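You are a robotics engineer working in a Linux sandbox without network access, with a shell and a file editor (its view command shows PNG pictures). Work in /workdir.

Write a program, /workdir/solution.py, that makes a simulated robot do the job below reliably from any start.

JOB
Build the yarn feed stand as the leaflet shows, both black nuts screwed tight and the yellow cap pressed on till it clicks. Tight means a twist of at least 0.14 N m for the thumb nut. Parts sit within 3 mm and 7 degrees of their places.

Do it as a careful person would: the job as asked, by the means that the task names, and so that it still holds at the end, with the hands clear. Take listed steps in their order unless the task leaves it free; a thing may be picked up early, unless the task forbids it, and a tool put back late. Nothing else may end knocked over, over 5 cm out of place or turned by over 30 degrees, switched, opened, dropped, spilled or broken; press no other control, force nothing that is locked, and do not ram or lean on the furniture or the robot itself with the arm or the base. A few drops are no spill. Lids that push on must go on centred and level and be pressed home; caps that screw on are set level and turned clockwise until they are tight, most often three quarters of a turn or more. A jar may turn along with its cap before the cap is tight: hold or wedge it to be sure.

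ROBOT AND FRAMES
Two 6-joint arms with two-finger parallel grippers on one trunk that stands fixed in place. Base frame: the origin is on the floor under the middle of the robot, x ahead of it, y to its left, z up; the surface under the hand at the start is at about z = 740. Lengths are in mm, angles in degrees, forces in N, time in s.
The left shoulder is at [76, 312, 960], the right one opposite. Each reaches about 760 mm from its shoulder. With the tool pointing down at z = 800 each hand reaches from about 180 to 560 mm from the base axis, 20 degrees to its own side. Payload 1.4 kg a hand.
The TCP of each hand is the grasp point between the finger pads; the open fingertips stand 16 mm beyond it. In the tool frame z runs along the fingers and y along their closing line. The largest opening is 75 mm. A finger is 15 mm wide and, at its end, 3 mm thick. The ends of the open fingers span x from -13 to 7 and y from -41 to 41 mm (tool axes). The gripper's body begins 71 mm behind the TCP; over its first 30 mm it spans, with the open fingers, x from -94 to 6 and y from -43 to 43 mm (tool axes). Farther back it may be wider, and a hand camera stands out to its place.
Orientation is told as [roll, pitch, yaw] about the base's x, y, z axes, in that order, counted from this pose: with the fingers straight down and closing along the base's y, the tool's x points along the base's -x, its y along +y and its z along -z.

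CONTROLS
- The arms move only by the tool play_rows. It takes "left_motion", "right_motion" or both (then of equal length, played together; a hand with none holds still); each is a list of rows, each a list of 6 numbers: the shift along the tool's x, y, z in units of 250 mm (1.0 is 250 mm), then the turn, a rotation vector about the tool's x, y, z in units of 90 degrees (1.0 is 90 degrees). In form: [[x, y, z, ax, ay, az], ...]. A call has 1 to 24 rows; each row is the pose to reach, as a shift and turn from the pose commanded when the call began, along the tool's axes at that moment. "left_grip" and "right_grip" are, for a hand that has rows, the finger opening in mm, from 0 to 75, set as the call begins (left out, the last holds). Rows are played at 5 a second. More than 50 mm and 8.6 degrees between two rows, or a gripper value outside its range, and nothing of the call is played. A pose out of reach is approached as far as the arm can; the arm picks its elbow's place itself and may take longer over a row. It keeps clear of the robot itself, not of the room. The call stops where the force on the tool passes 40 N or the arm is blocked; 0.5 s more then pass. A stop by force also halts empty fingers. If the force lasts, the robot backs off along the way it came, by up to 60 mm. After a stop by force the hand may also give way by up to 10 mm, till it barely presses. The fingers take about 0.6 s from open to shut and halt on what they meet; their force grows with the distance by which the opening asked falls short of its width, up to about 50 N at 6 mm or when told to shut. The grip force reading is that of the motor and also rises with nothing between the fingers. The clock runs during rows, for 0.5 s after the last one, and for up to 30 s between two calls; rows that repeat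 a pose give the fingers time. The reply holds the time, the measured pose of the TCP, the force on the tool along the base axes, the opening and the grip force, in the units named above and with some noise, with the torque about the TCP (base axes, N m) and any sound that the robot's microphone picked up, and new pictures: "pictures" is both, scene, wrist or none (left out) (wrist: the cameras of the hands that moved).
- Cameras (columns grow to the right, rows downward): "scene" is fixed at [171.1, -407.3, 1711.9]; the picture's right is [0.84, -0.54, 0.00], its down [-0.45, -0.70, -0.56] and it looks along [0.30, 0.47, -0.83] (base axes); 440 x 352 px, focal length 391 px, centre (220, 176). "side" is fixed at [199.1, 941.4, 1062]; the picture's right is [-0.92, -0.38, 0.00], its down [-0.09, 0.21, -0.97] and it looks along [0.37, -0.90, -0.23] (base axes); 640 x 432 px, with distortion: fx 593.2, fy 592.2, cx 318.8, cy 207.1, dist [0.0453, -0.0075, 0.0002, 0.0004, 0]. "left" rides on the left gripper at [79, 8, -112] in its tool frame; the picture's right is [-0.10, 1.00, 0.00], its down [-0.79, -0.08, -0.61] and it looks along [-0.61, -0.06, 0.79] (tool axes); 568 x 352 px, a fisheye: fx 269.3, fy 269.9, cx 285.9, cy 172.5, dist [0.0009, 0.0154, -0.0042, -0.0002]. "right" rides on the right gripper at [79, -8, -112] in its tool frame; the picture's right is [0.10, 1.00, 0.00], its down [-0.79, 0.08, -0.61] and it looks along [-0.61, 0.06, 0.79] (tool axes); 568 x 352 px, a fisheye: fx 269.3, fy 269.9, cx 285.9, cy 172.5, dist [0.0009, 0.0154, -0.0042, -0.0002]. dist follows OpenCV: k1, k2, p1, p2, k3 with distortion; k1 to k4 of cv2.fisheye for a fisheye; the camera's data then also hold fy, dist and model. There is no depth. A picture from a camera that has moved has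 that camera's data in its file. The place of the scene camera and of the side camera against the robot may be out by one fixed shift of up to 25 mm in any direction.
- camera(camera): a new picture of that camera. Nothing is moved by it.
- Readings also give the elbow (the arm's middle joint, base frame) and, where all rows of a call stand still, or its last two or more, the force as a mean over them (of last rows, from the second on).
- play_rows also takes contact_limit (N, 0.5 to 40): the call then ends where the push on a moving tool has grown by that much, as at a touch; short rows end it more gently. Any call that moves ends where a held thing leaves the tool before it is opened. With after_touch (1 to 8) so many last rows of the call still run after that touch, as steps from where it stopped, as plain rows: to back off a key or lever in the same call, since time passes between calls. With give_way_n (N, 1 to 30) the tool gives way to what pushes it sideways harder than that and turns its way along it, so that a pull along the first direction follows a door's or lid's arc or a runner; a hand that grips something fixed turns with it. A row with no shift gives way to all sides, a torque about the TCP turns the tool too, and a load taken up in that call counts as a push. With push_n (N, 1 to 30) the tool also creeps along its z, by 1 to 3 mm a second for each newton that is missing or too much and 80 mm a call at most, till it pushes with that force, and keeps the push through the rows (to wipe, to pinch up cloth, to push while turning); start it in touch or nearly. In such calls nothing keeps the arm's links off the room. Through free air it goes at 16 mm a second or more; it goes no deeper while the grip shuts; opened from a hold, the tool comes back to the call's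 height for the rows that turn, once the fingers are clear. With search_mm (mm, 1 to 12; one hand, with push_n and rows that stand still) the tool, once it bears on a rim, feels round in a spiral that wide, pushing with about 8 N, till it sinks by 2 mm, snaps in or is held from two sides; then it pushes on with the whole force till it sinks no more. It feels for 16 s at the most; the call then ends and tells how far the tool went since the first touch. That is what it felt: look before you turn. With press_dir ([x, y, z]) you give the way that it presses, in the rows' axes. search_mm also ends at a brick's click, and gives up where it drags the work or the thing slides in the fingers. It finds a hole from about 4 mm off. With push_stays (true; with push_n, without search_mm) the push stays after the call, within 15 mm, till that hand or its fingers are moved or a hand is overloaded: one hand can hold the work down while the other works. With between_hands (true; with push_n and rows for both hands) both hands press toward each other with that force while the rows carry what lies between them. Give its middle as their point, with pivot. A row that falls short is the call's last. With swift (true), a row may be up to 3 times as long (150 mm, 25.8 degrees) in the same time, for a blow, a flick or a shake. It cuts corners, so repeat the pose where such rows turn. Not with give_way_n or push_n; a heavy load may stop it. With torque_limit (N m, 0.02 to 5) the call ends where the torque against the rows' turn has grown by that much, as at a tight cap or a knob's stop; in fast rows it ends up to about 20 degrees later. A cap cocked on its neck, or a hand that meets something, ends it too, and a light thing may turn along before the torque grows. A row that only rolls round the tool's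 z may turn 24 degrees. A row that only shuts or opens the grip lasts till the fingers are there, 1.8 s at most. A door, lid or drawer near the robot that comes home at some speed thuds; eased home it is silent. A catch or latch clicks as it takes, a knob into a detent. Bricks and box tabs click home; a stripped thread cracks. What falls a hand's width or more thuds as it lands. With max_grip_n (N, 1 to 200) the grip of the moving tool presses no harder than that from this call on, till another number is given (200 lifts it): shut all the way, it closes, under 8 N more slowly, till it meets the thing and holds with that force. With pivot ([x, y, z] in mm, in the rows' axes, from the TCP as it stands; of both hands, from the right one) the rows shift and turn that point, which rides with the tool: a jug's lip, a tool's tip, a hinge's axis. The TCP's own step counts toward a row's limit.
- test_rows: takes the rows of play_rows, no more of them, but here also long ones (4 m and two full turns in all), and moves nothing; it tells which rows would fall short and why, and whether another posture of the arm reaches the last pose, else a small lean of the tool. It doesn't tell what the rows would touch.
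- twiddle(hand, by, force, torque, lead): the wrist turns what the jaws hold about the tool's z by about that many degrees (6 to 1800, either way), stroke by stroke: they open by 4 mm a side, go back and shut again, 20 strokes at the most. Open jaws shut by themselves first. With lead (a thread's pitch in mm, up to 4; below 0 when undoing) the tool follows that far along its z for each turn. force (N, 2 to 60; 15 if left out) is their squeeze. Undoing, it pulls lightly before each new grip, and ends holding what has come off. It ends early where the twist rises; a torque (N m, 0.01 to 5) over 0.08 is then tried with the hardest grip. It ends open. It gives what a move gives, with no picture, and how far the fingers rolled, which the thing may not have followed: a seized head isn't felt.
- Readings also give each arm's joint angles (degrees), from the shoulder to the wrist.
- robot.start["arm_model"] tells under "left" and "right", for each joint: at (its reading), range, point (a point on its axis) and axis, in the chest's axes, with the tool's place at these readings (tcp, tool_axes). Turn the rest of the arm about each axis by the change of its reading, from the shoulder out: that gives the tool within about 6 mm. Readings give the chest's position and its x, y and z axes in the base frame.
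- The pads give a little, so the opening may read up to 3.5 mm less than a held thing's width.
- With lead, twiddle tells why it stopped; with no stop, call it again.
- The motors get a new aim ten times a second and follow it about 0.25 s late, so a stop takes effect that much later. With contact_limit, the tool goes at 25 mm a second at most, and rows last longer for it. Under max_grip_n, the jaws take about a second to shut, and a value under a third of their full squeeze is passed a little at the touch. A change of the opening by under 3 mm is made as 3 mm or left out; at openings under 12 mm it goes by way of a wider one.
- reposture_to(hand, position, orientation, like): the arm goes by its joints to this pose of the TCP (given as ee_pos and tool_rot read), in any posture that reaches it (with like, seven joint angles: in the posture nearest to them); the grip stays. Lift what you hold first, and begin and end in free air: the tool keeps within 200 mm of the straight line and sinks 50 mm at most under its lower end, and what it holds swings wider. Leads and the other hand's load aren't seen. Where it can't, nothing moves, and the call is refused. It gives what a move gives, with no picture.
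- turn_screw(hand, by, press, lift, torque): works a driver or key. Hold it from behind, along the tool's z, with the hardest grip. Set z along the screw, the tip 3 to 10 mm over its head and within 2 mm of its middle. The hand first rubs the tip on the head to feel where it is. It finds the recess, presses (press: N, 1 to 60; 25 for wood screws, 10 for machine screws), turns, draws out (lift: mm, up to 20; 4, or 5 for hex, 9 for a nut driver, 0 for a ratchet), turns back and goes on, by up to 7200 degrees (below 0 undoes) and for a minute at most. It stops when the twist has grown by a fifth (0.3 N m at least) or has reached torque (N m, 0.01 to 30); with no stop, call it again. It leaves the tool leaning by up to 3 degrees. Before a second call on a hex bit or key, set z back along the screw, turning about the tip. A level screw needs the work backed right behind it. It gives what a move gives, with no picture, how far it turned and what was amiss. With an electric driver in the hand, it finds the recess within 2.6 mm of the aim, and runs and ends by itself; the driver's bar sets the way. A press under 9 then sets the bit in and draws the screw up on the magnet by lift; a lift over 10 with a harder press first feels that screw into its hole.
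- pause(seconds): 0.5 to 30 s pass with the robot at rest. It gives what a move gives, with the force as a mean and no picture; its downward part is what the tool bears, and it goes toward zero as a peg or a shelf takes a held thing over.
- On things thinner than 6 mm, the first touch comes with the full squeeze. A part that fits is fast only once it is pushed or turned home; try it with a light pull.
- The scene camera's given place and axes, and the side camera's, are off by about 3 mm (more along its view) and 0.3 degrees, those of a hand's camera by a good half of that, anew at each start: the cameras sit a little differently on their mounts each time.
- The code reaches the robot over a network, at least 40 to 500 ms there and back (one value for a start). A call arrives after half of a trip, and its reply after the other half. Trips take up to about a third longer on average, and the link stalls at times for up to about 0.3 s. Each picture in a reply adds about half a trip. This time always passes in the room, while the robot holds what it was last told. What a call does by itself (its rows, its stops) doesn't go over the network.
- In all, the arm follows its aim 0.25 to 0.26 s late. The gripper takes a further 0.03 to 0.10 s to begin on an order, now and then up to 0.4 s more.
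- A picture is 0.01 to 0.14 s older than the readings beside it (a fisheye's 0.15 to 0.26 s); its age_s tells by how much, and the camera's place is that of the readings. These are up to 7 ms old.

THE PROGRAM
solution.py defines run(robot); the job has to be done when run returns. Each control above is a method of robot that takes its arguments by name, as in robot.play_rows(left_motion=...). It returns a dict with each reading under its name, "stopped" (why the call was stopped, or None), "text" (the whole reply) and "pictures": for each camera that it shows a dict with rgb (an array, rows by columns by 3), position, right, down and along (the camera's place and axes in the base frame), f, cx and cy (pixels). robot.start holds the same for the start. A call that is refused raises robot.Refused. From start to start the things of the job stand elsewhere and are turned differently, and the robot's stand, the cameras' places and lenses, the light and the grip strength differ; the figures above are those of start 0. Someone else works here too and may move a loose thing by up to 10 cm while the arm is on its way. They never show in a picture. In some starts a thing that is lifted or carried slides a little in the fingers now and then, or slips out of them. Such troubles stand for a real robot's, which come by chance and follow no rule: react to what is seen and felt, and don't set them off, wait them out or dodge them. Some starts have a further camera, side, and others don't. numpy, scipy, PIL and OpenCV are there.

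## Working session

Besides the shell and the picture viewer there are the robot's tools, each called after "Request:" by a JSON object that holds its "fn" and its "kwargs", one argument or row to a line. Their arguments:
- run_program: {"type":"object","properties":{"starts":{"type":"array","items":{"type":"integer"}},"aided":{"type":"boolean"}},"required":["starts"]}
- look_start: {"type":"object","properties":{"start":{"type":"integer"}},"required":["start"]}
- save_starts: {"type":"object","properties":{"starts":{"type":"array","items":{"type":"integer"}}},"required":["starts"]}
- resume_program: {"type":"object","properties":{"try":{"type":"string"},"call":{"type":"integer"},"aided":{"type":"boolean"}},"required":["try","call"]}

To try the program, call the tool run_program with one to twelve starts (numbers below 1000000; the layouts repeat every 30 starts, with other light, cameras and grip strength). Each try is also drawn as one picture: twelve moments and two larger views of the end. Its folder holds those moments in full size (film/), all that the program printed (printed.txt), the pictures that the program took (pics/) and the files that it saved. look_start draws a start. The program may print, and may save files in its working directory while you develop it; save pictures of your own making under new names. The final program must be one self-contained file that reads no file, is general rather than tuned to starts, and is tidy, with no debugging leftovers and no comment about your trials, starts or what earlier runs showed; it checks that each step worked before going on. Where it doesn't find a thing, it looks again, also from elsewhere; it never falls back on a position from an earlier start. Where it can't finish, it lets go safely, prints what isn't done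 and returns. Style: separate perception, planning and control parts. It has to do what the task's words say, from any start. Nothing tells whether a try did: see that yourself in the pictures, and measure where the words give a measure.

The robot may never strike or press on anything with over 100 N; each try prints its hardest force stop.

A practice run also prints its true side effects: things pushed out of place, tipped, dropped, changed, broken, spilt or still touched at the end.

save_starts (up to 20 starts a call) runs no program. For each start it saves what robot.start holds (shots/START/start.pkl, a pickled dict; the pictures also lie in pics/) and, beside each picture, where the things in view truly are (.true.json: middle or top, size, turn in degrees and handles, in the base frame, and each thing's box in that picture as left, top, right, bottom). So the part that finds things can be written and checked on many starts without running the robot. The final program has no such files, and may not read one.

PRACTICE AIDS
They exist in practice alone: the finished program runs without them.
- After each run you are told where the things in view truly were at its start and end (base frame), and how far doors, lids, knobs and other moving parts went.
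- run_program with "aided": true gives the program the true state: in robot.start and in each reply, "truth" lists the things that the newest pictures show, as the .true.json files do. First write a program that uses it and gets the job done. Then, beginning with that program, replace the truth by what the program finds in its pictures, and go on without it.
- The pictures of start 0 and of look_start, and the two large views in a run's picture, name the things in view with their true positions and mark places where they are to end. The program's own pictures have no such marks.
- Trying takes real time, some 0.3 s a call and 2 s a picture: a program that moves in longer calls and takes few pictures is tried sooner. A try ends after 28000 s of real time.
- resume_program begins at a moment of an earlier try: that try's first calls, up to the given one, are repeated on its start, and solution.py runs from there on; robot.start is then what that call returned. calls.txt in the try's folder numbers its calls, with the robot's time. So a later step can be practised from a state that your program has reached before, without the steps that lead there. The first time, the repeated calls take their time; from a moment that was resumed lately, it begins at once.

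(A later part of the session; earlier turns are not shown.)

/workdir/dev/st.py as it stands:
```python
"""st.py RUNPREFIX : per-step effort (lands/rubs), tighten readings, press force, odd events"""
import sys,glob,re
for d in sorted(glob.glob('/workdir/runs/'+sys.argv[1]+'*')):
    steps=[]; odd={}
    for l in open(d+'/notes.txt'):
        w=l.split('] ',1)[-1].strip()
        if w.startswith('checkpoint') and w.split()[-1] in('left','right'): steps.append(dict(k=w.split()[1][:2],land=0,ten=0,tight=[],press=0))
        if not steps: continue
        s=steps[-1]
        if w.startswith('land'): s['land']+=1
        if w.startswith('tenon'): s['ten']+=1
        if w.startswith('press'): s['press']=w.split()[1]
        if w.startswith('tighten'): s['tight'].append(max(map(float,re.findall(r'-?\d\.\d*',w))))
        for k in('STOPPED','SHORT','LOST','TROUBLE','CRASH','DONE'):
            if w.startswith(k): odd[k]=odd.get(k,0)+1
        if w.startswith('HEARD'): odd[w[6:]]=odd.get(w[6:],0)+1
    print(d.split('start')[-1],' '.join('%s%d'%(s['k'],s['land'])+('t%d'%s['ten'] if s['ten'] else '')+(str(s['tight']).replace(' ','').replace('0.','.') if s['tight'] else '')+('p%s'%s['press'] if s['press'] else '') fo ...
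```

Request:
{"fn": "run_program", "kwargs": {
  "starts": [122,126,129,130,137,140,141,143,152,167,170,171],
  "aided": true
}}

```text
start 122: the program ran to its end; ended at 1470 s after 581 calls; force stops 0; side effects: none; picture: runs/024_start122/film.png
truly, at the start (base frame, mm): feed stand base middle [505.0, 30.0, 779.0], turned -90.0 degrees; tension disc middle [461.0, 350.0, 752.0], turned -78.0 degrees; wax ring middle [485.0, 242.0, 754.0], turned -78.0 degrees; brass weight middle [450.0, 403.0, 753.0], turned -78.0 degrees; cone seat middle [639.0, 147.0, 745.0], turned -75.0 degrees; yarn cone middle [746.0, -201.0, 785.0], turned -116.0 degrees; tension disc middle [369.0, -198.0, 752.0], turned -95.0 degrees; wax ring middle [378.0, -89.0, 754.0], turned -95.0 degrees; brass weight middle [365.0, -253.0, 753.0], turned -95.0 degrees; cone seat middle [492.0, -188.0, 745.0], turned -80.0 degrees; yarn cone middle [643.0, 270.0, 785.0], turned -89.0 degrees; square mast middle [643.0, -187.0, 837.0], turned -101.0 degrees; guide bar middle [558.0, 423.0, 747.0], turned -94.0 degrees; thumb nut middle [473.0, 296.0, 754.0], turned -78.0 degrees; thumb nut middle [374.0, -144.0, 754.0], turned -95.0 degrees; mast cap middle [596.0, -298.0, 748.0], turned -60.0 degrees
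truly, at the end (base frame, mm): feed stand base middle [505.0, 30.0, 779.0], turned -90.0 degrees; tension disc middle [465.0, 75.0, 770.0], turned -112.0 degrees; wax ring middle [464.0, 75.0, 781.0], turned -101.0 degrees; brass weight middle [465.0, 75.0, 792.0], turned -113.0 degrees; cone seat middle [541.0, 120.0, 759.0], turned -70.0 degrees; yarn cone middle [540.0, 120.0, 810.0], turned -113.0 degrees; tension disc middle [465.0, -16.0, 770.0], turned -77.0 degrees; wax ring middle [465.0, -15.0, 781.0], turned -96.0 degrees; brass weight middle [465.0, -16.0, 792.0], turned -69.0 degrees; cone seat middle [540.0, -61.0, 759.0], turned -68.0 degrees; yarn cone middle [539.0, -60.0, 810.0], turned -124.0 degrees; square mast middle [540.0, 30.0, 845.0], turned -90.0 degrees; guide bar middle [540.0, 30.0, 921.0], turned 88.0 degrees; thumb nut middle [465.0, 75.0, 808.0], turned -66.0 degrees; thumb nut middle [465.0, -15.0, 808.0], turned -62.0 degrees; mast cap middle [540.0, 30.0, 936.0], turned -26.0 degrees

start 126: the program ran to its end; ended at 1572 s after 677 calls; force stops 0; side effects: none; picture: runs/024_start126/film.png
truly, at the start (base frame, mm): feed stand base middle [524.0, 36.0, 779.0], turned -88.0 degrees; tension disc middle [366.0, 278.0, 752.0], turned -76.0 degrees; wax ring middle [393.0, 172.0, 754.0], turned -76.0 degrees; brass weight middle [353.0, 332.0, 753.0], turned -76.0 degrees; cone seat middle [559.0, 217.0, 745.0], turned -96.0 degrees; yarn cone middle [757.0, -216.0, 785.0], turned -108.0 degrees; tension disc middle [378.0, -288.0, 752.0], turned -99.0 degrees; wax ring middle [396.0, -179.0, 754.0], turned -99.0 degrees; brass weight middle [369.0, -342.0, 753.0], turned -99.0 degrees; cone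 seat middle [562.0, -199.0, 745.0], turned -85.0 degrees; yarn cone middle [643.0, 241.0, 785.0], turned -92.0 degrees; square mast middle [711.0, -98.0, 837.0], turned -88.0 degrees; guide bar middle [497.0, 385.0, 747.0], turned -106.0 degrees; thumb nut middle [380.0, 225.0, 754.0], turned -76.0 degrees; thumb nut middle [387.0, -234.0, 754.0], turned -99.0 degrees; mast cap middle [517.0, -286.0, 748.0], turned -69.0 degrees
truly, at the end (base frame, mm): feed stand base middle [524.0, 36.0, 779.0], turned -88.0 degrees; tension disc middle [482.0, 80.0, 770.0], turned -87.0 degrees; wax ring middle [482.0, 80.0, 781.0], turned -83.0 degrees; brass weight middle [483.0, 80.0, 792.0], turned -110.0 degrees; cone seat middle [556.0, 128.0, 759.0], turned -106.0 degrees; yarn cone middle [557.0, 128.0, 810.0], turned -76.0 degrees; tension disc middle [486.0, -10.0, 770.0], turned -78.0 degrees; wax ring middle [486.0, -11.0, 781.0], turned -95.0 degrees; brass weight middle [486.0, -11.0, 792.0], turned -59.0 degrees; cone seat middle [562.0, -53.0, 759.0], turned -80.0 degrees; yarn cone middle [564.0, -53.0, 810.0], turned -122.0 degrees; square mast middle [559.0, 38.0, 845.0], turned -88.0 degrees; guide bar middle [559.0, 38.0, 921.0], turned 93.0 degrees; thumb nut middle [483.0, 80.0, 808.0], turned -71.0 degrees; thumb nut middle [486.0, -10.0, 808.0], turned -90.0 degrees; mast cap middle [559.0, 38.0, 936.0], turned -38.0 degrees
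tension disc: the tension disc is not where it was
red cone: a pose is out of the right arm's reach
red cone: a pose is out of the right arm's reach
red cone: the right arm did not finish a move: stopped in row 8 (right hand): the arm was blocked; the commanded pose is now the measured one
red cone: a pose is out of the right arm's reach
red cone: the right arm did not finish a move: stopped in row 8 (right hand): the arm was blocked; the commanded pose is now the measured one
red cone: a pose is out of the right arm's reach

start 129: the program ran to its end; ended at 1775 s after 685 calls; force stops 0; side effects: none; picture: runs/024_start129/film.png
truly, at the start (base frame, mm): feed stand base middle [491.0, 84.0, 779.0], turned -87.0 degrees; tension disc middle [352.0, 369.0, 752.0], turned -89.0 degrees; wax ring middle [353.0, 260.0, 754.0], turned -89.0 degrees; brass weight middle [351.0, 424.0, 753.0], turned -89.0 degrees; cone seat middle [636.0, 188.0, 745.0], turned -79.0 degrees; yarn cone middle [700.0, -220.0, 785.0], turned -61.0 degrees; tension disc middle [395.0, -229.0, 752.0], turned -90.0 degrees; wax ring middle [395.0, -119.0, 754.0], turned -90.0 degrees; brass weight middle [395.0, -284.0, 753.0], turned -90.0 degrees; cone seat middle [613.0, -119.0, 745.0], turned -65.0 degrees; yarn cone middle [611.0, 350.0, 785.0], turned -114.0 degrees; square mast middle [713.0, -52.0, 837.0], turned -59.0 degrees; guide bar middle [471.0, 426.0, 747.0], turned -110.0 degrees; thumb nut middle [352.0, 315.0, 754.0], turned -89.0 degrees; thumb nut middle [395.0, -174.0, 754.0], turned -90.0 degrees; mast cap middle [546.0, -261.0, 748.0], turned -103.0 degrees
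truly, at the end (base frame, mm): feed stand base middle [491.0, 84.0, 779.0], turned -87.0 degrees; tension disc middle [449.0, 128.0, 770.0], turned -115.0 degrees; wax ring middle [449.0, 128.0, 781.0], turned -104.0 degrees; brass weight middle [449.0, 128.0, 792.0], turned -123.0 degrees; cone seat middle [521.0, 176.0, 759.0], turned -73.0 degrees; yarn cone middle [521.0, 175.0, 810.0], turned -23.0 degrees; tension disc middle [453.0, 38.0, 770.0], turned -60.0 degrees; wax ring middle [453.0, 38.0, 781.0], turned -80.0 degrees; brass weight middle [453.0, 38.0, 792.0], turned -39.0 degrees; cone seat middle [531.0, -4.0, 759.0], turned -49.0 degrees; yarn cone middle [529.0, -3.0, 810.0], turned -154.0 degrees; square mast middle [526.0, 86.0, 845.0], turned -87.0 degrees; guide bar middle [526.0, 86.0, 921.0], turned 96.0 degrees; thumb nut middle [449.0, 127.0, 808.0], turned -102.0 degrees; thumb nut middle [453.0, 38.0, 808.0], turned -40.0 degrees; mast cap middle [526.0, 86.0, 936.0], turned -66.0 degrees
red cone: the right arm did not finish a move: stopped in row 5 (right hand): the arm was blocked; the commanded pose is now the measured one
mast: the right arm did not finish a move: stopped in row 4 (right hand): the arm was blocked; the commanded pose is now the measured one
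mast: the right arm did not finish a move: stopped in row 5 (right hand): the arm was blocked; the commanded pose is now the measured one
guide bar: the guide bar is not where it was

start 130: the program ran to its end; ended at 1466 s after 608 calls; force stops 0; side effects: none; picture: runs/024_start130/film.png
truly, at the start (base frame, mm): feed stand base middle [517.0, 32.0, 779.0], turned -94.0 degrees; tension disc middle [409.0, 342.0, 752.0], turned -56.0 degrees; wax ring middle [470.0, 251.0, 754.0], turned -56.0 degrees; brass weight middle [379.0, 388.0, 753.0], turned -56.0 degrees; cone seat middle [584.0, 211.0, 745.0], turned -96.0 degrees; yarn cone middle [627.0, -288.0, 785.0], turned -84.0 degrees; tension disc middle [448.0, -265.0, 752.0], turned -85.0 degrees; wax ring middle [438.0, -155.0, 754.0], turned -85.0 degrees; brass weight middle [453.0, -319.0, 753.0], turned -85.0 degrees; cone seat middle [650.0, -132.0, 745.0], turned -75.0 degrees; yarn cone middle [670.0, 259.0, 785.0], turned -88.0 degrees; square mast middle [751.0, -63.0, 837.0], turned -71.0 degrees; guide bar middle [603.0, 406.0, 747.0], turned -71.0 degrees; thumb nut middle [439.0, 296.0, 754.0], turned -56.0 degrees; thumb nut middle [443.0, -210.0, 754.0], turned -85.0 degrees; mast cap middle [546.0, -235.0, 748.0], turned -119.0 degrees
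truly, at the end (base frame, mm): feed stand base middle [517.0, 31.0, 779.0], turned -94.0 degrees; tension disc middle [480.0, 79.0, 770.0], turned -91.0 degrees; wax ring middle [479.0, 79.0, 781.0], turned -78.0 degrees; brass weight middle [480.0, 79.0, 792.0], turned -90.0 degrees; cone seat middle [558.0, 118.0, 759.0], turned -106.0 degrees; yarn cone middle [557.0, 118.0, 810.0], turned -46.0 degrees; tension disc middle [473.0, -11.0, 770.0], turned -55.0 degrees; wax ring middle [474.0, -10.0, 781.0], turned -60.0 degrees; brass weight middle [473.0, -11.0, 792.0], turned -38.0 degrees; cone seat middle [546.0, -61.0, 759.0], turned -54.0 degrees; yarn cone middle [544.0, -60.0, 810.0], turned -112.0 degrees; square mast middle [551.0, 29.0, 845.0], turned -94.0 degrees; guide bar middle [551.0, 29.0, 921.0], turned -93.0 degrees; thumb nut middle [480.0, 79.0, 808.0], turned -74.0 degrees; thumb nut middle [473.0, -11.0, 808.0], turned -49.0 degrees; mast cap middle [551.0, 29.0, 936.0], turned -93.0 degrees
blue cone: the blue cone is not where it was

start 137: the program ran to its end; ended at 1448 s after 611 calls; force stops 0; side effects: none; picture: runs/024_start137/film.png
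truly, at the start (base frame, mm): feed stand base middle [511.0, 30.0, 779.0], turned -93.0 degrees; tension disc middle [355.0, 289.0, 752.0], turned -82.0 degrees; wax ring middle [371.0, 180.0, 754.0], turned -82.0 degrees; brass weight middle [348.0, 344.0, 753.0], turned -82.0 degrees; cone seat middle [645.0, 84.0, 745.0], turned -98.0 degrees; yarn cone middle [779.0, -135.0, 785.0], turned -91.0 degrees; tension disc middle [357.0, -179.0, 752.0], turned -98.0 degrees; wax ring middle [373.0, -70.0, 754.0], turned -98.0 degrees; brass weight middle [349.0, -233.0, 753.0], turned -98.0 degrees; cone seat middle [515.0, -164.0, 745.0], turned -109.0 degrees; yarn cone middle [639.0, 188.0, 785.0], turned -96.0 degrees; square mast middle [660.0, -163.0, 837.0], turned -116.0 degrees; guide bar middle [631.0, 406.0, 747.0], turned -86.0 degrees; thumb nut middle [363.0, 235.0, 754.0], turned -82.0 degrees; thumb nut middle [365.0, -125.0, 754.0], turned -98.0 degrees; mast cap middle [484.0, -239.0, 748.0], turned -105.0 degrees
truly, at the end (base frame, mm): feed stand base middle [511.0, 30.0, 779.0], turned -93.0 degrees; tension disc middle [474.0, 78.0, 770.0], turned -100.0 degrees; wax ring middle [473.0, 78.0, 781.0], turned -101.0 degrees; brass weight middle [474.0, 78.0, 792.0], turned -122.0 degrees; cone seat middle [551.0, 119.0, 759.0], turned -98.0 degrees; yarn cone middle [551.0, 118.0, 810.0], turned -63.0 degrees; tension disc middle [469.0, -13.0, 770.0], turned -90.0 degrees; wax ring middle [469.0, -13.0, 781.0], turned -99.0 degrees; brass weight middle [469.0, -12.0, 792.0], turned -79.0 degrees; cone seat middle [542.0, -62.0, 759.0], turned -99.0 degrees; yarn cone middle [540.0, -62.0, 810.0], turned -127.0 degrees; square mast middle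 [546.0, 28.0, 845.0], turned -93.0 degrees; guide bar middle [546.0, 28.0, 921.0], turned 87.0 degrees; thumb nut middle [474.0, 77.0, 808.0], turned -79.0 degrees; thumb nut middle [469.0, -13.0, 808.0], turned -71.0 degrees; mast cap middle [546.0, 28.0, 936.0], turned -79.0 degrees

start 140: the program ran to its end; ended at 1548 s after 609 calls; force stops 0; side effects: none; picture: runs/024_start140/film.png
truly, at the start (base frame, mm): feed stand base middle [504.0, 31.0, 779.0], turned -96.0 degrees; tension disc middle [433.0, 344.0, 752.0], turned -77.0 degrees; wax ring middle [458.0, 237.0, 754.0], turned -77.0 degrees; brass weight middle [420.0, 398.0, 753.0], turned -77.0 degrees; cone seat middle [548.0, 221.0, 745.0], turned -75.0 degrees; yarn cone middle [697.0, -225.0, 785.0], turned -80.0 degrees; tension disc middle [455.0, -266.0, 752.0], turned -75.0 degrees; wax ring middle [428.0, -160.0, 754.0], turned -75.0 degrees; brass weight middle [469.0, -320.0, 753.0], turned -75.0 degrees; cone seat middle [646.0, -90.0, 745.0], turned -90.0 degrees; yarn cone middle [664.0, 240.0, 785.0], turned -105.0 degrees; square mast middle [747.0, -110.0, 837.0], turned -107.0 degrees; guide bar middle [569.0, 394.0, 747.0], turned -96.0 degrees; thumb nut middle [445.0, 291.0, 754.0], turned -77.0 degrees; thumb nut middle [441.0, -213.0, 754.0], turned -75.0 degrees; mast cap middle [583.0, -264.0, 748.0], turned -122.0 degrees
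truly, at the end (base frame, mm): feed stand base middle [504.0, 31.0, 779.0], turned -96.0 degrees; tension disc middle [469.0, 81.0, 770.0], turned -132.0 degrees; wax ring middle [469.0, 80.0, 781.0], turned -96.0 degrees; brass weight middle [469.0, 81.0, 792.0], turned -121.0 degrees; cone seat middle [548.0, 117.0, 759.0], turned -86.0 degrees; yarn cone middle [548.0, 116.0, 810.0], turned -46.0 degrees; tension disc middle [460.0, -9.0, 770.0], turned -61.0 degrees; wax ring middle [460.0, -10.0, 781.0], turned -58.0 degrees; brass weight middle [460.0, -9.0, 792.0], turned -33.0 degrees; cone seat middle [530.0, -62.0, 759.0], turned -72.0 degrees; yarn cone middle [528.0, -62.0, 810.0], turned -137.0 degrees; square mast middle [539.0, 28.0, 845.0], turned -96.0 degrees; guide bar middle [539.0, 28.0, 921.0], turned 82.0 degrees; thumb nut middle [469.0, 80.0, 808.0], turned -92.0 degrees; thumb nut middle [460.0, -9.0, 808.0], turned -33.0 degrees; mast cap middle [539.0, 28.0, 936.0], turned -91.0 degrees

start 141: the program ran to its end; ended at 1877 s after 691 calls; force stops 0; side effects: none; picture: runs/024_start141/film.png
truly, at the start (base frame, mm): feed stand base middle [494.0, 28.0, 779.0], turned -94.0 degrees; tension disc middle [359.0, 323.0, 752.0], turned -55.0 degrees; wax ring middle [422.0, 233.0, 754.0], turned -55.0 degrees; brass weight middle [328.0, 369.0, 753.0], turned -55.0 degrees; cone seat middle [641.0, 208.0, 745.0], turned -105.0 degrees; yarn cone middle [638.0, -304.0, 785.0], turned -116.0 degrees; tension disc middle [393.0, -258.0, 752.0], turned -121.0 degrees; wax ring middle [450.0, -164.0, 754.0], turned -121.0 degrees; brass weight middle [364.0, -305.0, 753.0], turned -121.0 degrees; cone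 seat middle [633.0, -54.0, 745.0], turned -121.0 degrees; yarn cone middle [649.0, 114.0, 785.0], turned -104.0 degrees; square mast middle [739.0, -73.0, 837.0], turned -107.0 degrees; guide bar middle [576.0, 406.0, 747.0], turned -85.0 degrees; thumb nut middle [391.0, 278.0, 754.0], turned -55.0 degrees; thumb nut middle [422.0, -211.0, 754.0], turned -121.0 degrees; mast cap middle [527.0, -300.0, 748.0], turned -107.0 degrees
truly, at the end (base frame, mm): feed stand base middle [494.0, 28.0, 779.0], turned -94.0 degrees; tension disc middle [458.0, 75.0, 770.0], turned -86.0 degrees; wax ring middle [458.0, 76.0, 781.0], turned -71.0 degrees; brass weight middle [458.0, 76.0, 792.0], turned -100.0 degrees; cone seat middle [537.0, 115.0, 759.0], turned -118.0 degrees; yarn cone middle [537.0, 114.0, 810.0], turned -73.0 degrees; tension disc middle [451.0, -14.0, 770.0], turned -83.0 degrees; wax ring middle [451.0, -15.0, 781.0], turned -105.0 degrees; brass weight middle [451.0, -14.0, 792.0], turned -91.0 degrees; cone seat middle [523.0, -65.0, 759.0], turned -132.0 degrees; yarn cone middle [522.0, -64.0, 810.0], turned -116.0 degrees; square mast middle [529.0, 25.0, 845.0], turned -94.0 degrees; guide bar middle [529.0, 25.0, 921.0], turned -95.0 degrees; thumb nut middle [458.0, 76.0, 808.0], turned -47.0 degrees; thumb nut middle [451.0, -14.0, 808.0], turned -90.0 degrees; mast cap middle [529.0, 25.0, 936.0], turned -70.0 degrees
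cone seat: the cone seat is not where it was
mast: the mast is not where it was

start 143: the program ran to its end; ended at 1586 s after 613 calls; force stops 0; side effects: none; picture: runs/024_start143/film.png
truly, at the start (base frame, mm): feed stand base middle [543.0, 31.0, 779.0], turned -89.0 degrees; tension disc middle [379.0, 241.0, 752.0], turned -74.0 degrees; wax ring middle [409.0, 135.0, 754.0], turned -74.0 degrees; brass weight middle [364.0, 294.0, 753.0], turned -74.0 degrees; cone seat middle [508.0, 219.0, 745.0], turned -88.0 degrees; yarn cone middle [649.0, -313.0, 785.0], turned -123.0 degrees; tension disc middle [407.0, -173.0, 752.0], turned -89.0 degrees; wax ring middle [405.0, -64.0, 754.0], turned -89.0 degrees; brass weight middle [409.0, -228.0, 753.0], turned -89.0 degrees; cone seat middle [482.0, -151.0, 745.0], turned -93.0 degrees; yarn cone middle [600.0, 305.0, 785.0], turned -84.0 degrees; square mast middle [752.0, -120.0, 837.0], turned -81.0 degrees; guide bar middle [515.0, 404.0, 747.0], turned -101.0 degrees; thumb nut middle [394.0, 188.0, 754.0], turned -74.0 degrees; thumb nut middle [406.0, -118.0, 754.0], turned -89.0 degrees; mast cap middle [680.0, -235.0, 748.0], turned -109.0 degrees
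truly, at the end (base frame, mm): feed stand base middle [543.0, 31.0, 779.0], turned -89.0 degrees; tension disc middle [502.0, 75.0, 770.0], turned -90.0 degrees; wax ring middle [503.0, 75.0, 781.0], turned -76.0 degrees; brass weight middle [502.0, 75.0, 792.0], turned -89.0 degrees; cone seat middle [577.0, 121.0, 759.0], turned -97.0 degrees; yarn cone middle [577.0, 120.0, 810.0], turned -83.0 degrees; tension disc middle [504.0, -15.0, 770.0], turned -75.0 degrees; wax ring middle [503.0, -14.0, 781.0], turned -91.0 degrees; brass weight middle [504.0, -15.0, 792.0], turned -66.0 degrees; cone seat middle [579.0, -59.0, 759.0], turned -91.0 degrees; yarn cone middle [578.0, -58.0, 810.0], turned -119.0 degrees; square mast middle [578.0, 31.0, 845.0], turned -90.0 degrees; guide bar middle [578.0, 31.0, 921.0], turned 92.0 degrees; thumb nut middle [503.0, 75.0, 808.0], turned -67.0 degrees; thumb nut middle [504.0, -15.0, 808.0], turned -70.0 degrees; mast cap middle [578.0, 31.0, 936.0], turned -82.0 degrees

start 152: the program ran to its end; ended at 1485 s after 593 calls; force stops 0; side effects: none; picture: runs/024_start152/film.png
truly, at the start (base frame, mm): feed stand base middle [505.0, 30.0, 779.0], turned -90.0 degrees; tension disc middle [461.0, 350.0, 752.0], turned -78.0 degrees; wax ring middle [484.0, 242.0, 754.0], turned -78.0 degrees; brass weight middle [450.0, 404.0, 753.0], turned -78.0 degrees; cone seat middle [639.0, 147.0, 745.0], turned -75.0 degrees; yarn cone middle [746.0, -201.0, 785.0], turned -116.0 degrees; tension disc middle [369.0, -198.0, 752.0], turned -95.0 degrees; wax ring middle [378.0, -89.0, 754.0], turned -95.0 degrees; brass weight middle [365.0, -253.0, 753.0], turned -95.0 degrees; cone seat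 middle [492.0, -188.0, 745.0], turned -80.0 degrees; yarn cone middle [643.0, 270.0, 785.0], turned -89.0 degrees; square mast middle [643.0, -187.0, 837.0], turned -101.0 degrees; guide bar middle [558.0, 424.0, 747.0], turned -94.0 degrees; thumb nut middle [473.0, 296.0, 754.0], turned -78.0 degrees; thumb nut middle [374.0, -143.0, 754.0], turned -95.0 degrees; mast cap middle [596.0, -298.0, 748.0], turned -60.0 degrees
truly, at the end (base frame, mm): feed stand base middle [505.0, 30.0, 779.0], turned -90.0 degrees; tension disc middle [465.0, 75.0, 770.0], turned -113.0 degrees; wax ring middle [465.0, 75.0, 781.0], turned -101.0 degrees; brass weight middle [465.0, 75.0, 792.0], turned -111.0 degrees; cone seat middle [540.0, 120.0, 759.0], turned -71.0 degrees; yarn cone middle [539.0, 119.0, 810.0], turned -114.0 degrees; tension disc middle [465.0, -15.0, 770.0], turned -77.0 degrees; wax ring middle [465.0, -15.0, 781.0], turned -92.0 degrees; brass weight middle [465.0, -15.0, 792.0], turned -68.0 degrees; cone seat middle [540.0, -61.0, 759.0], turned -68.0 degrees; yarn cone middle [539.0, -60.0, 810.0], turned -124.0 degrees; square mast middle [540.0, 30.0, 845.0], turned -90.0 degrees; guide bar middle [540.0, 30.0, 921.0], turned 90.0 degrees; thumb nut middle [465.0, 75.0, 808.0], turned -75.0 degrees; thumb nut middle [465.0, -15.0, 808.0], turned -58.0 degrees; mast cap middle [540.0, 30.0, 936.0], turned -27.0 degrees

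start 167: the program ran to its end; ended at 1745 s after 608 calls; force stops 0; side effects: none; picture: runs/024_start167/film.png
truly, at the start (base frame, mm): feed stand base middle [511.0, 30.0, 779.0], turned -93.0 degrees; tension disc middle [356.0, 289.0, 752.0], turned -82.0 degrees; wax ring middle [371.0, 180.0, 754.0], turned -82.0 degrees; brass weight middle [348.0, 343.0, 753.0], turned -82.0 degrees; cone seat middle [645.0, 84.0, 745.0], turned -98.0 degrees; yarn cone middle [779.0, -136.0, 785.0], turned -91.0 degrees; tension disc middle [357.0, -179.0, 752.0], turned -98.0 degrees; wax ring middle [373.0, -70.0, 754.0], turned -98.0 degrees; brass weight middle [349.0, -234.0, 753.0], turned -98.0 degrees; cone seat middle [515.0, -164.0, 745.0], turned -109.0 degrees; yarn cone middle [639.0, 188.0, 785.0], turned -96.0 degrees; square mast middle [660.0, -163.0, 837.0], turned -116.0 degrees; guide bar middle [631.0, 406.0, 747.0], turned -86.0 degrees; thumb nut middle [363.0, 235.0, 754.0], turned -82.0 degrees; thumb nut middle [365.0, -125.0, 754.0], turned -98.0 degrees; mast cap middle [484.0, -239.0, 748.0], turned -105.0 degrees
truly, at the end (base frame, mm): feed stand base middle [511.0, 30.0, 779.0], turned -93.0 degrees; tension disc middle [474.0, 77.0, 770.0], turned -107.0 degrees; wax ring middle [473.0, 77.0, 781.0], turned -101.0 degrees; brass weight middle [473.0, 78.0, 792.0], turned -121.0 degrees; cone seat middle [552.0, 118.0, 759.0], turned -68.0 degrees; yarn cone middle [550.0, 117.0, 810.0], turned -63.0 degrees; tension disc middle [469.0, -13.0, 770.0], turned -94.0 degrees; wax ring middle [469.0, -13.0, 781.0], turned -100.0 degrees; brass weight middle [469.0, -13.0, 792.0], turned -76.0 degrees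; cone seat middle [541.0, -62.0, 759.0], turned -99.0 degrees; yarn cone middle [542.0, -62.0, 810.0], turned -123.0 degrees; square mast middle [546.0, 28.0, 845.0], turned -93.0 degrees; guide bar middle [546.0, 28.0, 921.0], turned 87.0 degrees; thumb nut middle [474.0, 77.0, 808.0], turned -72.0 degrees; thumb nut middle [469.0, -13.0, 808.0], turned -71.0 degrees; mast cap middle [546.0, 28.0, 936.0], turned -79.0 degrees

start 170: the program ran to its end; ended at 1530 s after 583 calls; force stops 0; side effects: none; picture: runs/024_start170/film.png
truly, at the start (base frame, mm): feed stand base middle [504.0, 31.0, 779.0], turned -96.0 degrees; tension disc middle [433.0, 344.0, 752.0], turned -77.0 degrees; wax ring middle [458.0, 237.0, 754.0], turned -77.0 degrees; brass weight middle [420.0, 398.0, 753.0], turned -77.0 degrees; cone seat middle [548.0, 220.0, 745.0], turned -75.0 degrees; yarn cone middle [697.0, -226.0, 785.0], turned -80.0 degrees; tension disc middle [455.0, -267.0, 752.0], turned -75.0 degrees; wax ring middle [427.0, -160.0, 754.0], turned -75.0 degrees; brass weight middle [469.0, -320.0, 753.0], turned -75.0 degrees; cone seat middle [646.0, -90.0, 745.0], turned -90.0 degrees; yarn cone middle [664.0, 240.0, 785.0], turned -105.0 degrees; square mast middle [747.0, -111.0, 837.0], turned -107.0 degrees; guide bar middle [570.0, 394.0, 747.0], turned -96.0 degrees; thumb nut middle [445.0, 291.0, 754.0], turned -77.0 degrees; thumb nut middle [441.0, -213.0, 754.0], turned -75.0 degrees; mast cap middle [583.0, -264.0, 748.0], turned -122.0 degrees
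truly, at the end (base frame, mm): feed stand base middle [504.0, 31.0, 779.0], turned -96.0 degrees; tension disc middle [469.0, 80.0, 770.0], turned -123.0 degrees; wax ring middle [469.0, 80.0, 781.0], turned -97.0 degrees; brass weight middle [470.0, 81.0, 792.0], turned -119.0 degrees; cone seat middle [549.0, 117.0, 759.0], turned -86.0 degrees; yarn cone middle [549.0, 117.0, 810.0], turned -46.0 degrees; tension disc middle [460.0, -9.0, 770.0], turned -43.0 degrees; wax ring middle [460.0, -9.0, 781.0], turned -60.0 degrees; brass weight middle [460.0, -9.0, 792.0], turned -35.0 degrees; cone seat middle [530.0, -62.0, 759.0], turned -54.0 degrees; yarn cone middle [528.0, -61.0, 810.0], turned -137.0 degrees; square mast middle [539.0, 28.0, 845.0], turned -96.0 degrees; guide bar middle [539.0, 28.0, 921.0], turned 84.0 degrees; thumb nut middle [469.0, 80.0, 808.0], turned -93.0 degrees; thumb nut middle [460.0, -9.0, 808.0], turned -30.0 degrees; mast cap middle [539.0, 28.0, 936.0], turned -90.0 degrees
cone seat: the cone seat is not where it was

start 171: the program ran to its end; ended at 1358 s after 578 calls; force stops 0; side effects: none; picture: runs/024_start171/film.png
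truly, at the start (base frame, mm): feed stand base middle [494.0, 28.0, 779.0], turned -94.0 degrees; tension disc middle [359.0, 323.0, 752.0], turned -55.0 degrees; wax ring middle [422.0, 233.0, 754.0], turned -55.0 degrees; brass weight middle [328.0, 369.0, 753.0], turned -55.0 degrees; cone seat middle [641.0, 208.0, 745.0], turned -105.0 degrees; yarn cone middle [638.0, -304.0, 785.0], turned -116.0 degrees; tension disc middle [393.0, -258.0, 752.0], turned -121.0 degrees; wax ring middle [450.0, -164.0, 754.0], turned -121.0 degrees; brass weight middle [364.0, -305.0, 753.0], turned -121.0 degrees; cone seat middle [633.0, -54.0, 745.0], turned -121.0 degrees; yarn cone middle [649.0, 114.0, 785.0], turned -104.0 degrees; square mast middle [739.0, -73.0, 837.0], turned -107.0 degrees; guide bar middle [576.0, 406.0, 747.0], turned -85.0 degrees; thumb nut middle [391.0, 278.0, 754.0], turned -55.0 degrees; thumb nut middle [422.0, -211.0, 754.0], turned -121.0 degrees; mast cap middle [527.0, -300.0, 748.0], turned -107.0 degrees
truly, at the end (base frame, mm): feed stand base middle [494.0, 28.0, 779.0], turned -94.0 degrees; tension disc middle [458.0, 76.0, 770.0], turned -85.0 degrees; wax ring middle [458.0, 76.0, 781.0], turned -73.0 degrees; brass weight middle [458.0, 76.0, 792.0], turned -102.0 degrees; cone seat middle [536.0, 114.0, 759.0], turned -121.0 degrees; yarn cone middle [535.0, 114.0, 810.0], turned -74.0 degrees; tension disc middle [451.0, -14.0, 770.0], turned -80.0 degrees; wax ring middle [452.0, -14.0, 781.0], turned -104.0 degrees; brass weight middle [451.0, -13.0, 792.0], turned -89.0 degrees; cone seat middle [523.0, -64.0, 759.0], turned -108.0 degrees; yarn cone middle [522.0, -65.0, 810.0], turned -112.0 degrees; square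 mast middle [529.0, 25.0, 845.0], turned -94.0 degrees; guide bar middle [529.0, 25.0, 921.0], turned -95.0 degrees; thumb nut middle [458.0, 76.0, 808.0], turned -43.0 degrees; thumb nut middle [451.0, -14.0, 808.0], turned -74.0 degrees; mast cap middle [529.0, 25.0, 936.0], turned -70.0 degrees
```

```bash
cd /workdir && ls && wc -l src/*.py && ls runs 2>/dev/null | tail -20; python3 dev/st.py 024 2>&1 | tail -60
```

```text
dev
pics
runs
shots
solution.py
src
start0
tmp
   244 src/a_geometry.py
   119 src/b_models.py
   681 src/c_perception.py
   343 src/d_planning.py
   203 src/e_control.py
   617 src/f_job.py
  2207 total
023_start70
023_start71
023_start75
023_start77
023_start83
023_start85
023_start93
023_start94
024_start122
024_start126
024_start129
024_start130
024_start137
024_start140
024_start141
024_start143
024_start152
024_start167
024_start170
024_start171
122 te1 te1 wa1 wa1 br1 br1 th2[.3] th1[.3] co1 co1 re1 bl1 ma1 gu1t3 ca1p18 snap:1 DONE:1
126 te1 te2 wa1 wa1 br1 br1 th1[.32] th1[.28,.41] co1 co1 re1 bl1 ma1 gu1t1 ca2p16 LOST:1 TROUB:7 STOPP:2 snap:1 DONE:1
129 te1 te1 wa1 wa1 br1 br1 th1[.07,.3] th2[.11,.43] co1 co1 re1 bl1 ma2 gu1t6 ca8p14 STOPP:3 TROUB:4 LOST:1 snap:1 DONE:1
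130 te1 te1 wa1 wa1 br1 br1 th2[.33] th1[.23,.39] co1 co2 re1 bl1 ma1 gu1t3 ca1p18 LOST:1 TROUB:1 snap:1 DONE:1
137 te1 te1 wa1 wa1 br1 br1 th1[.06,.3] th1[.4] co1 co1 re1 bl1 ma1 gu1t9 ca2p18 LOST:1 snap:1 DONE:1
140 te1 te1 wa1 wa1 br1 br1 th6[.31] th1[.09,.3] co1 co1 re1 bl1 ma1 gu1t1 ca1p18 LOST:2 snap:1 DONE:1
141 te1 te1 wa1 wa1 br1 br1 th9[.32] th3[.07,.37] co1 co1 re1 bl1 ma2 gu3t1 ca1p12 LOST:3 TROUB:2 snap:1 DONE:1
143 te1 te1 wa1 wa1 br1 br1 th1[.32] th1[.43] co1 co1 re1 bl1 ma1 gu3t1 ca1p12 LOST:1 snap:1 DONE:1
152 te1 te1 wa1 wa1 br1 br1 th1[.31] th1[.3] co1 co1 re1 bl1 ma1 gu1t3 ca4p20 snap:1 DONE:1
167 te1 te1 wa1 wa1 br1 br1 th1[.29] th4[.38] co1 co1 re1 bl1 ma1 gu1t1 ca6p16 snap:1 DONE:1
170 te1 te1 wa1 wa1 br1 br1 th1[.31] th1[.12,.32] co1 co1 re1 bl1 ma1 gu1t2 ca1p14 LOST:2 TROUB:1 snap:1 DONE:1
171 te1 te1 wa1 wa1 br1 br1 th1[.31] th1[.09,.35] co1 co1 re1 bl1 ma1 gu1t1 ca1p12 LOST:1 snap:1 DONE:1
```

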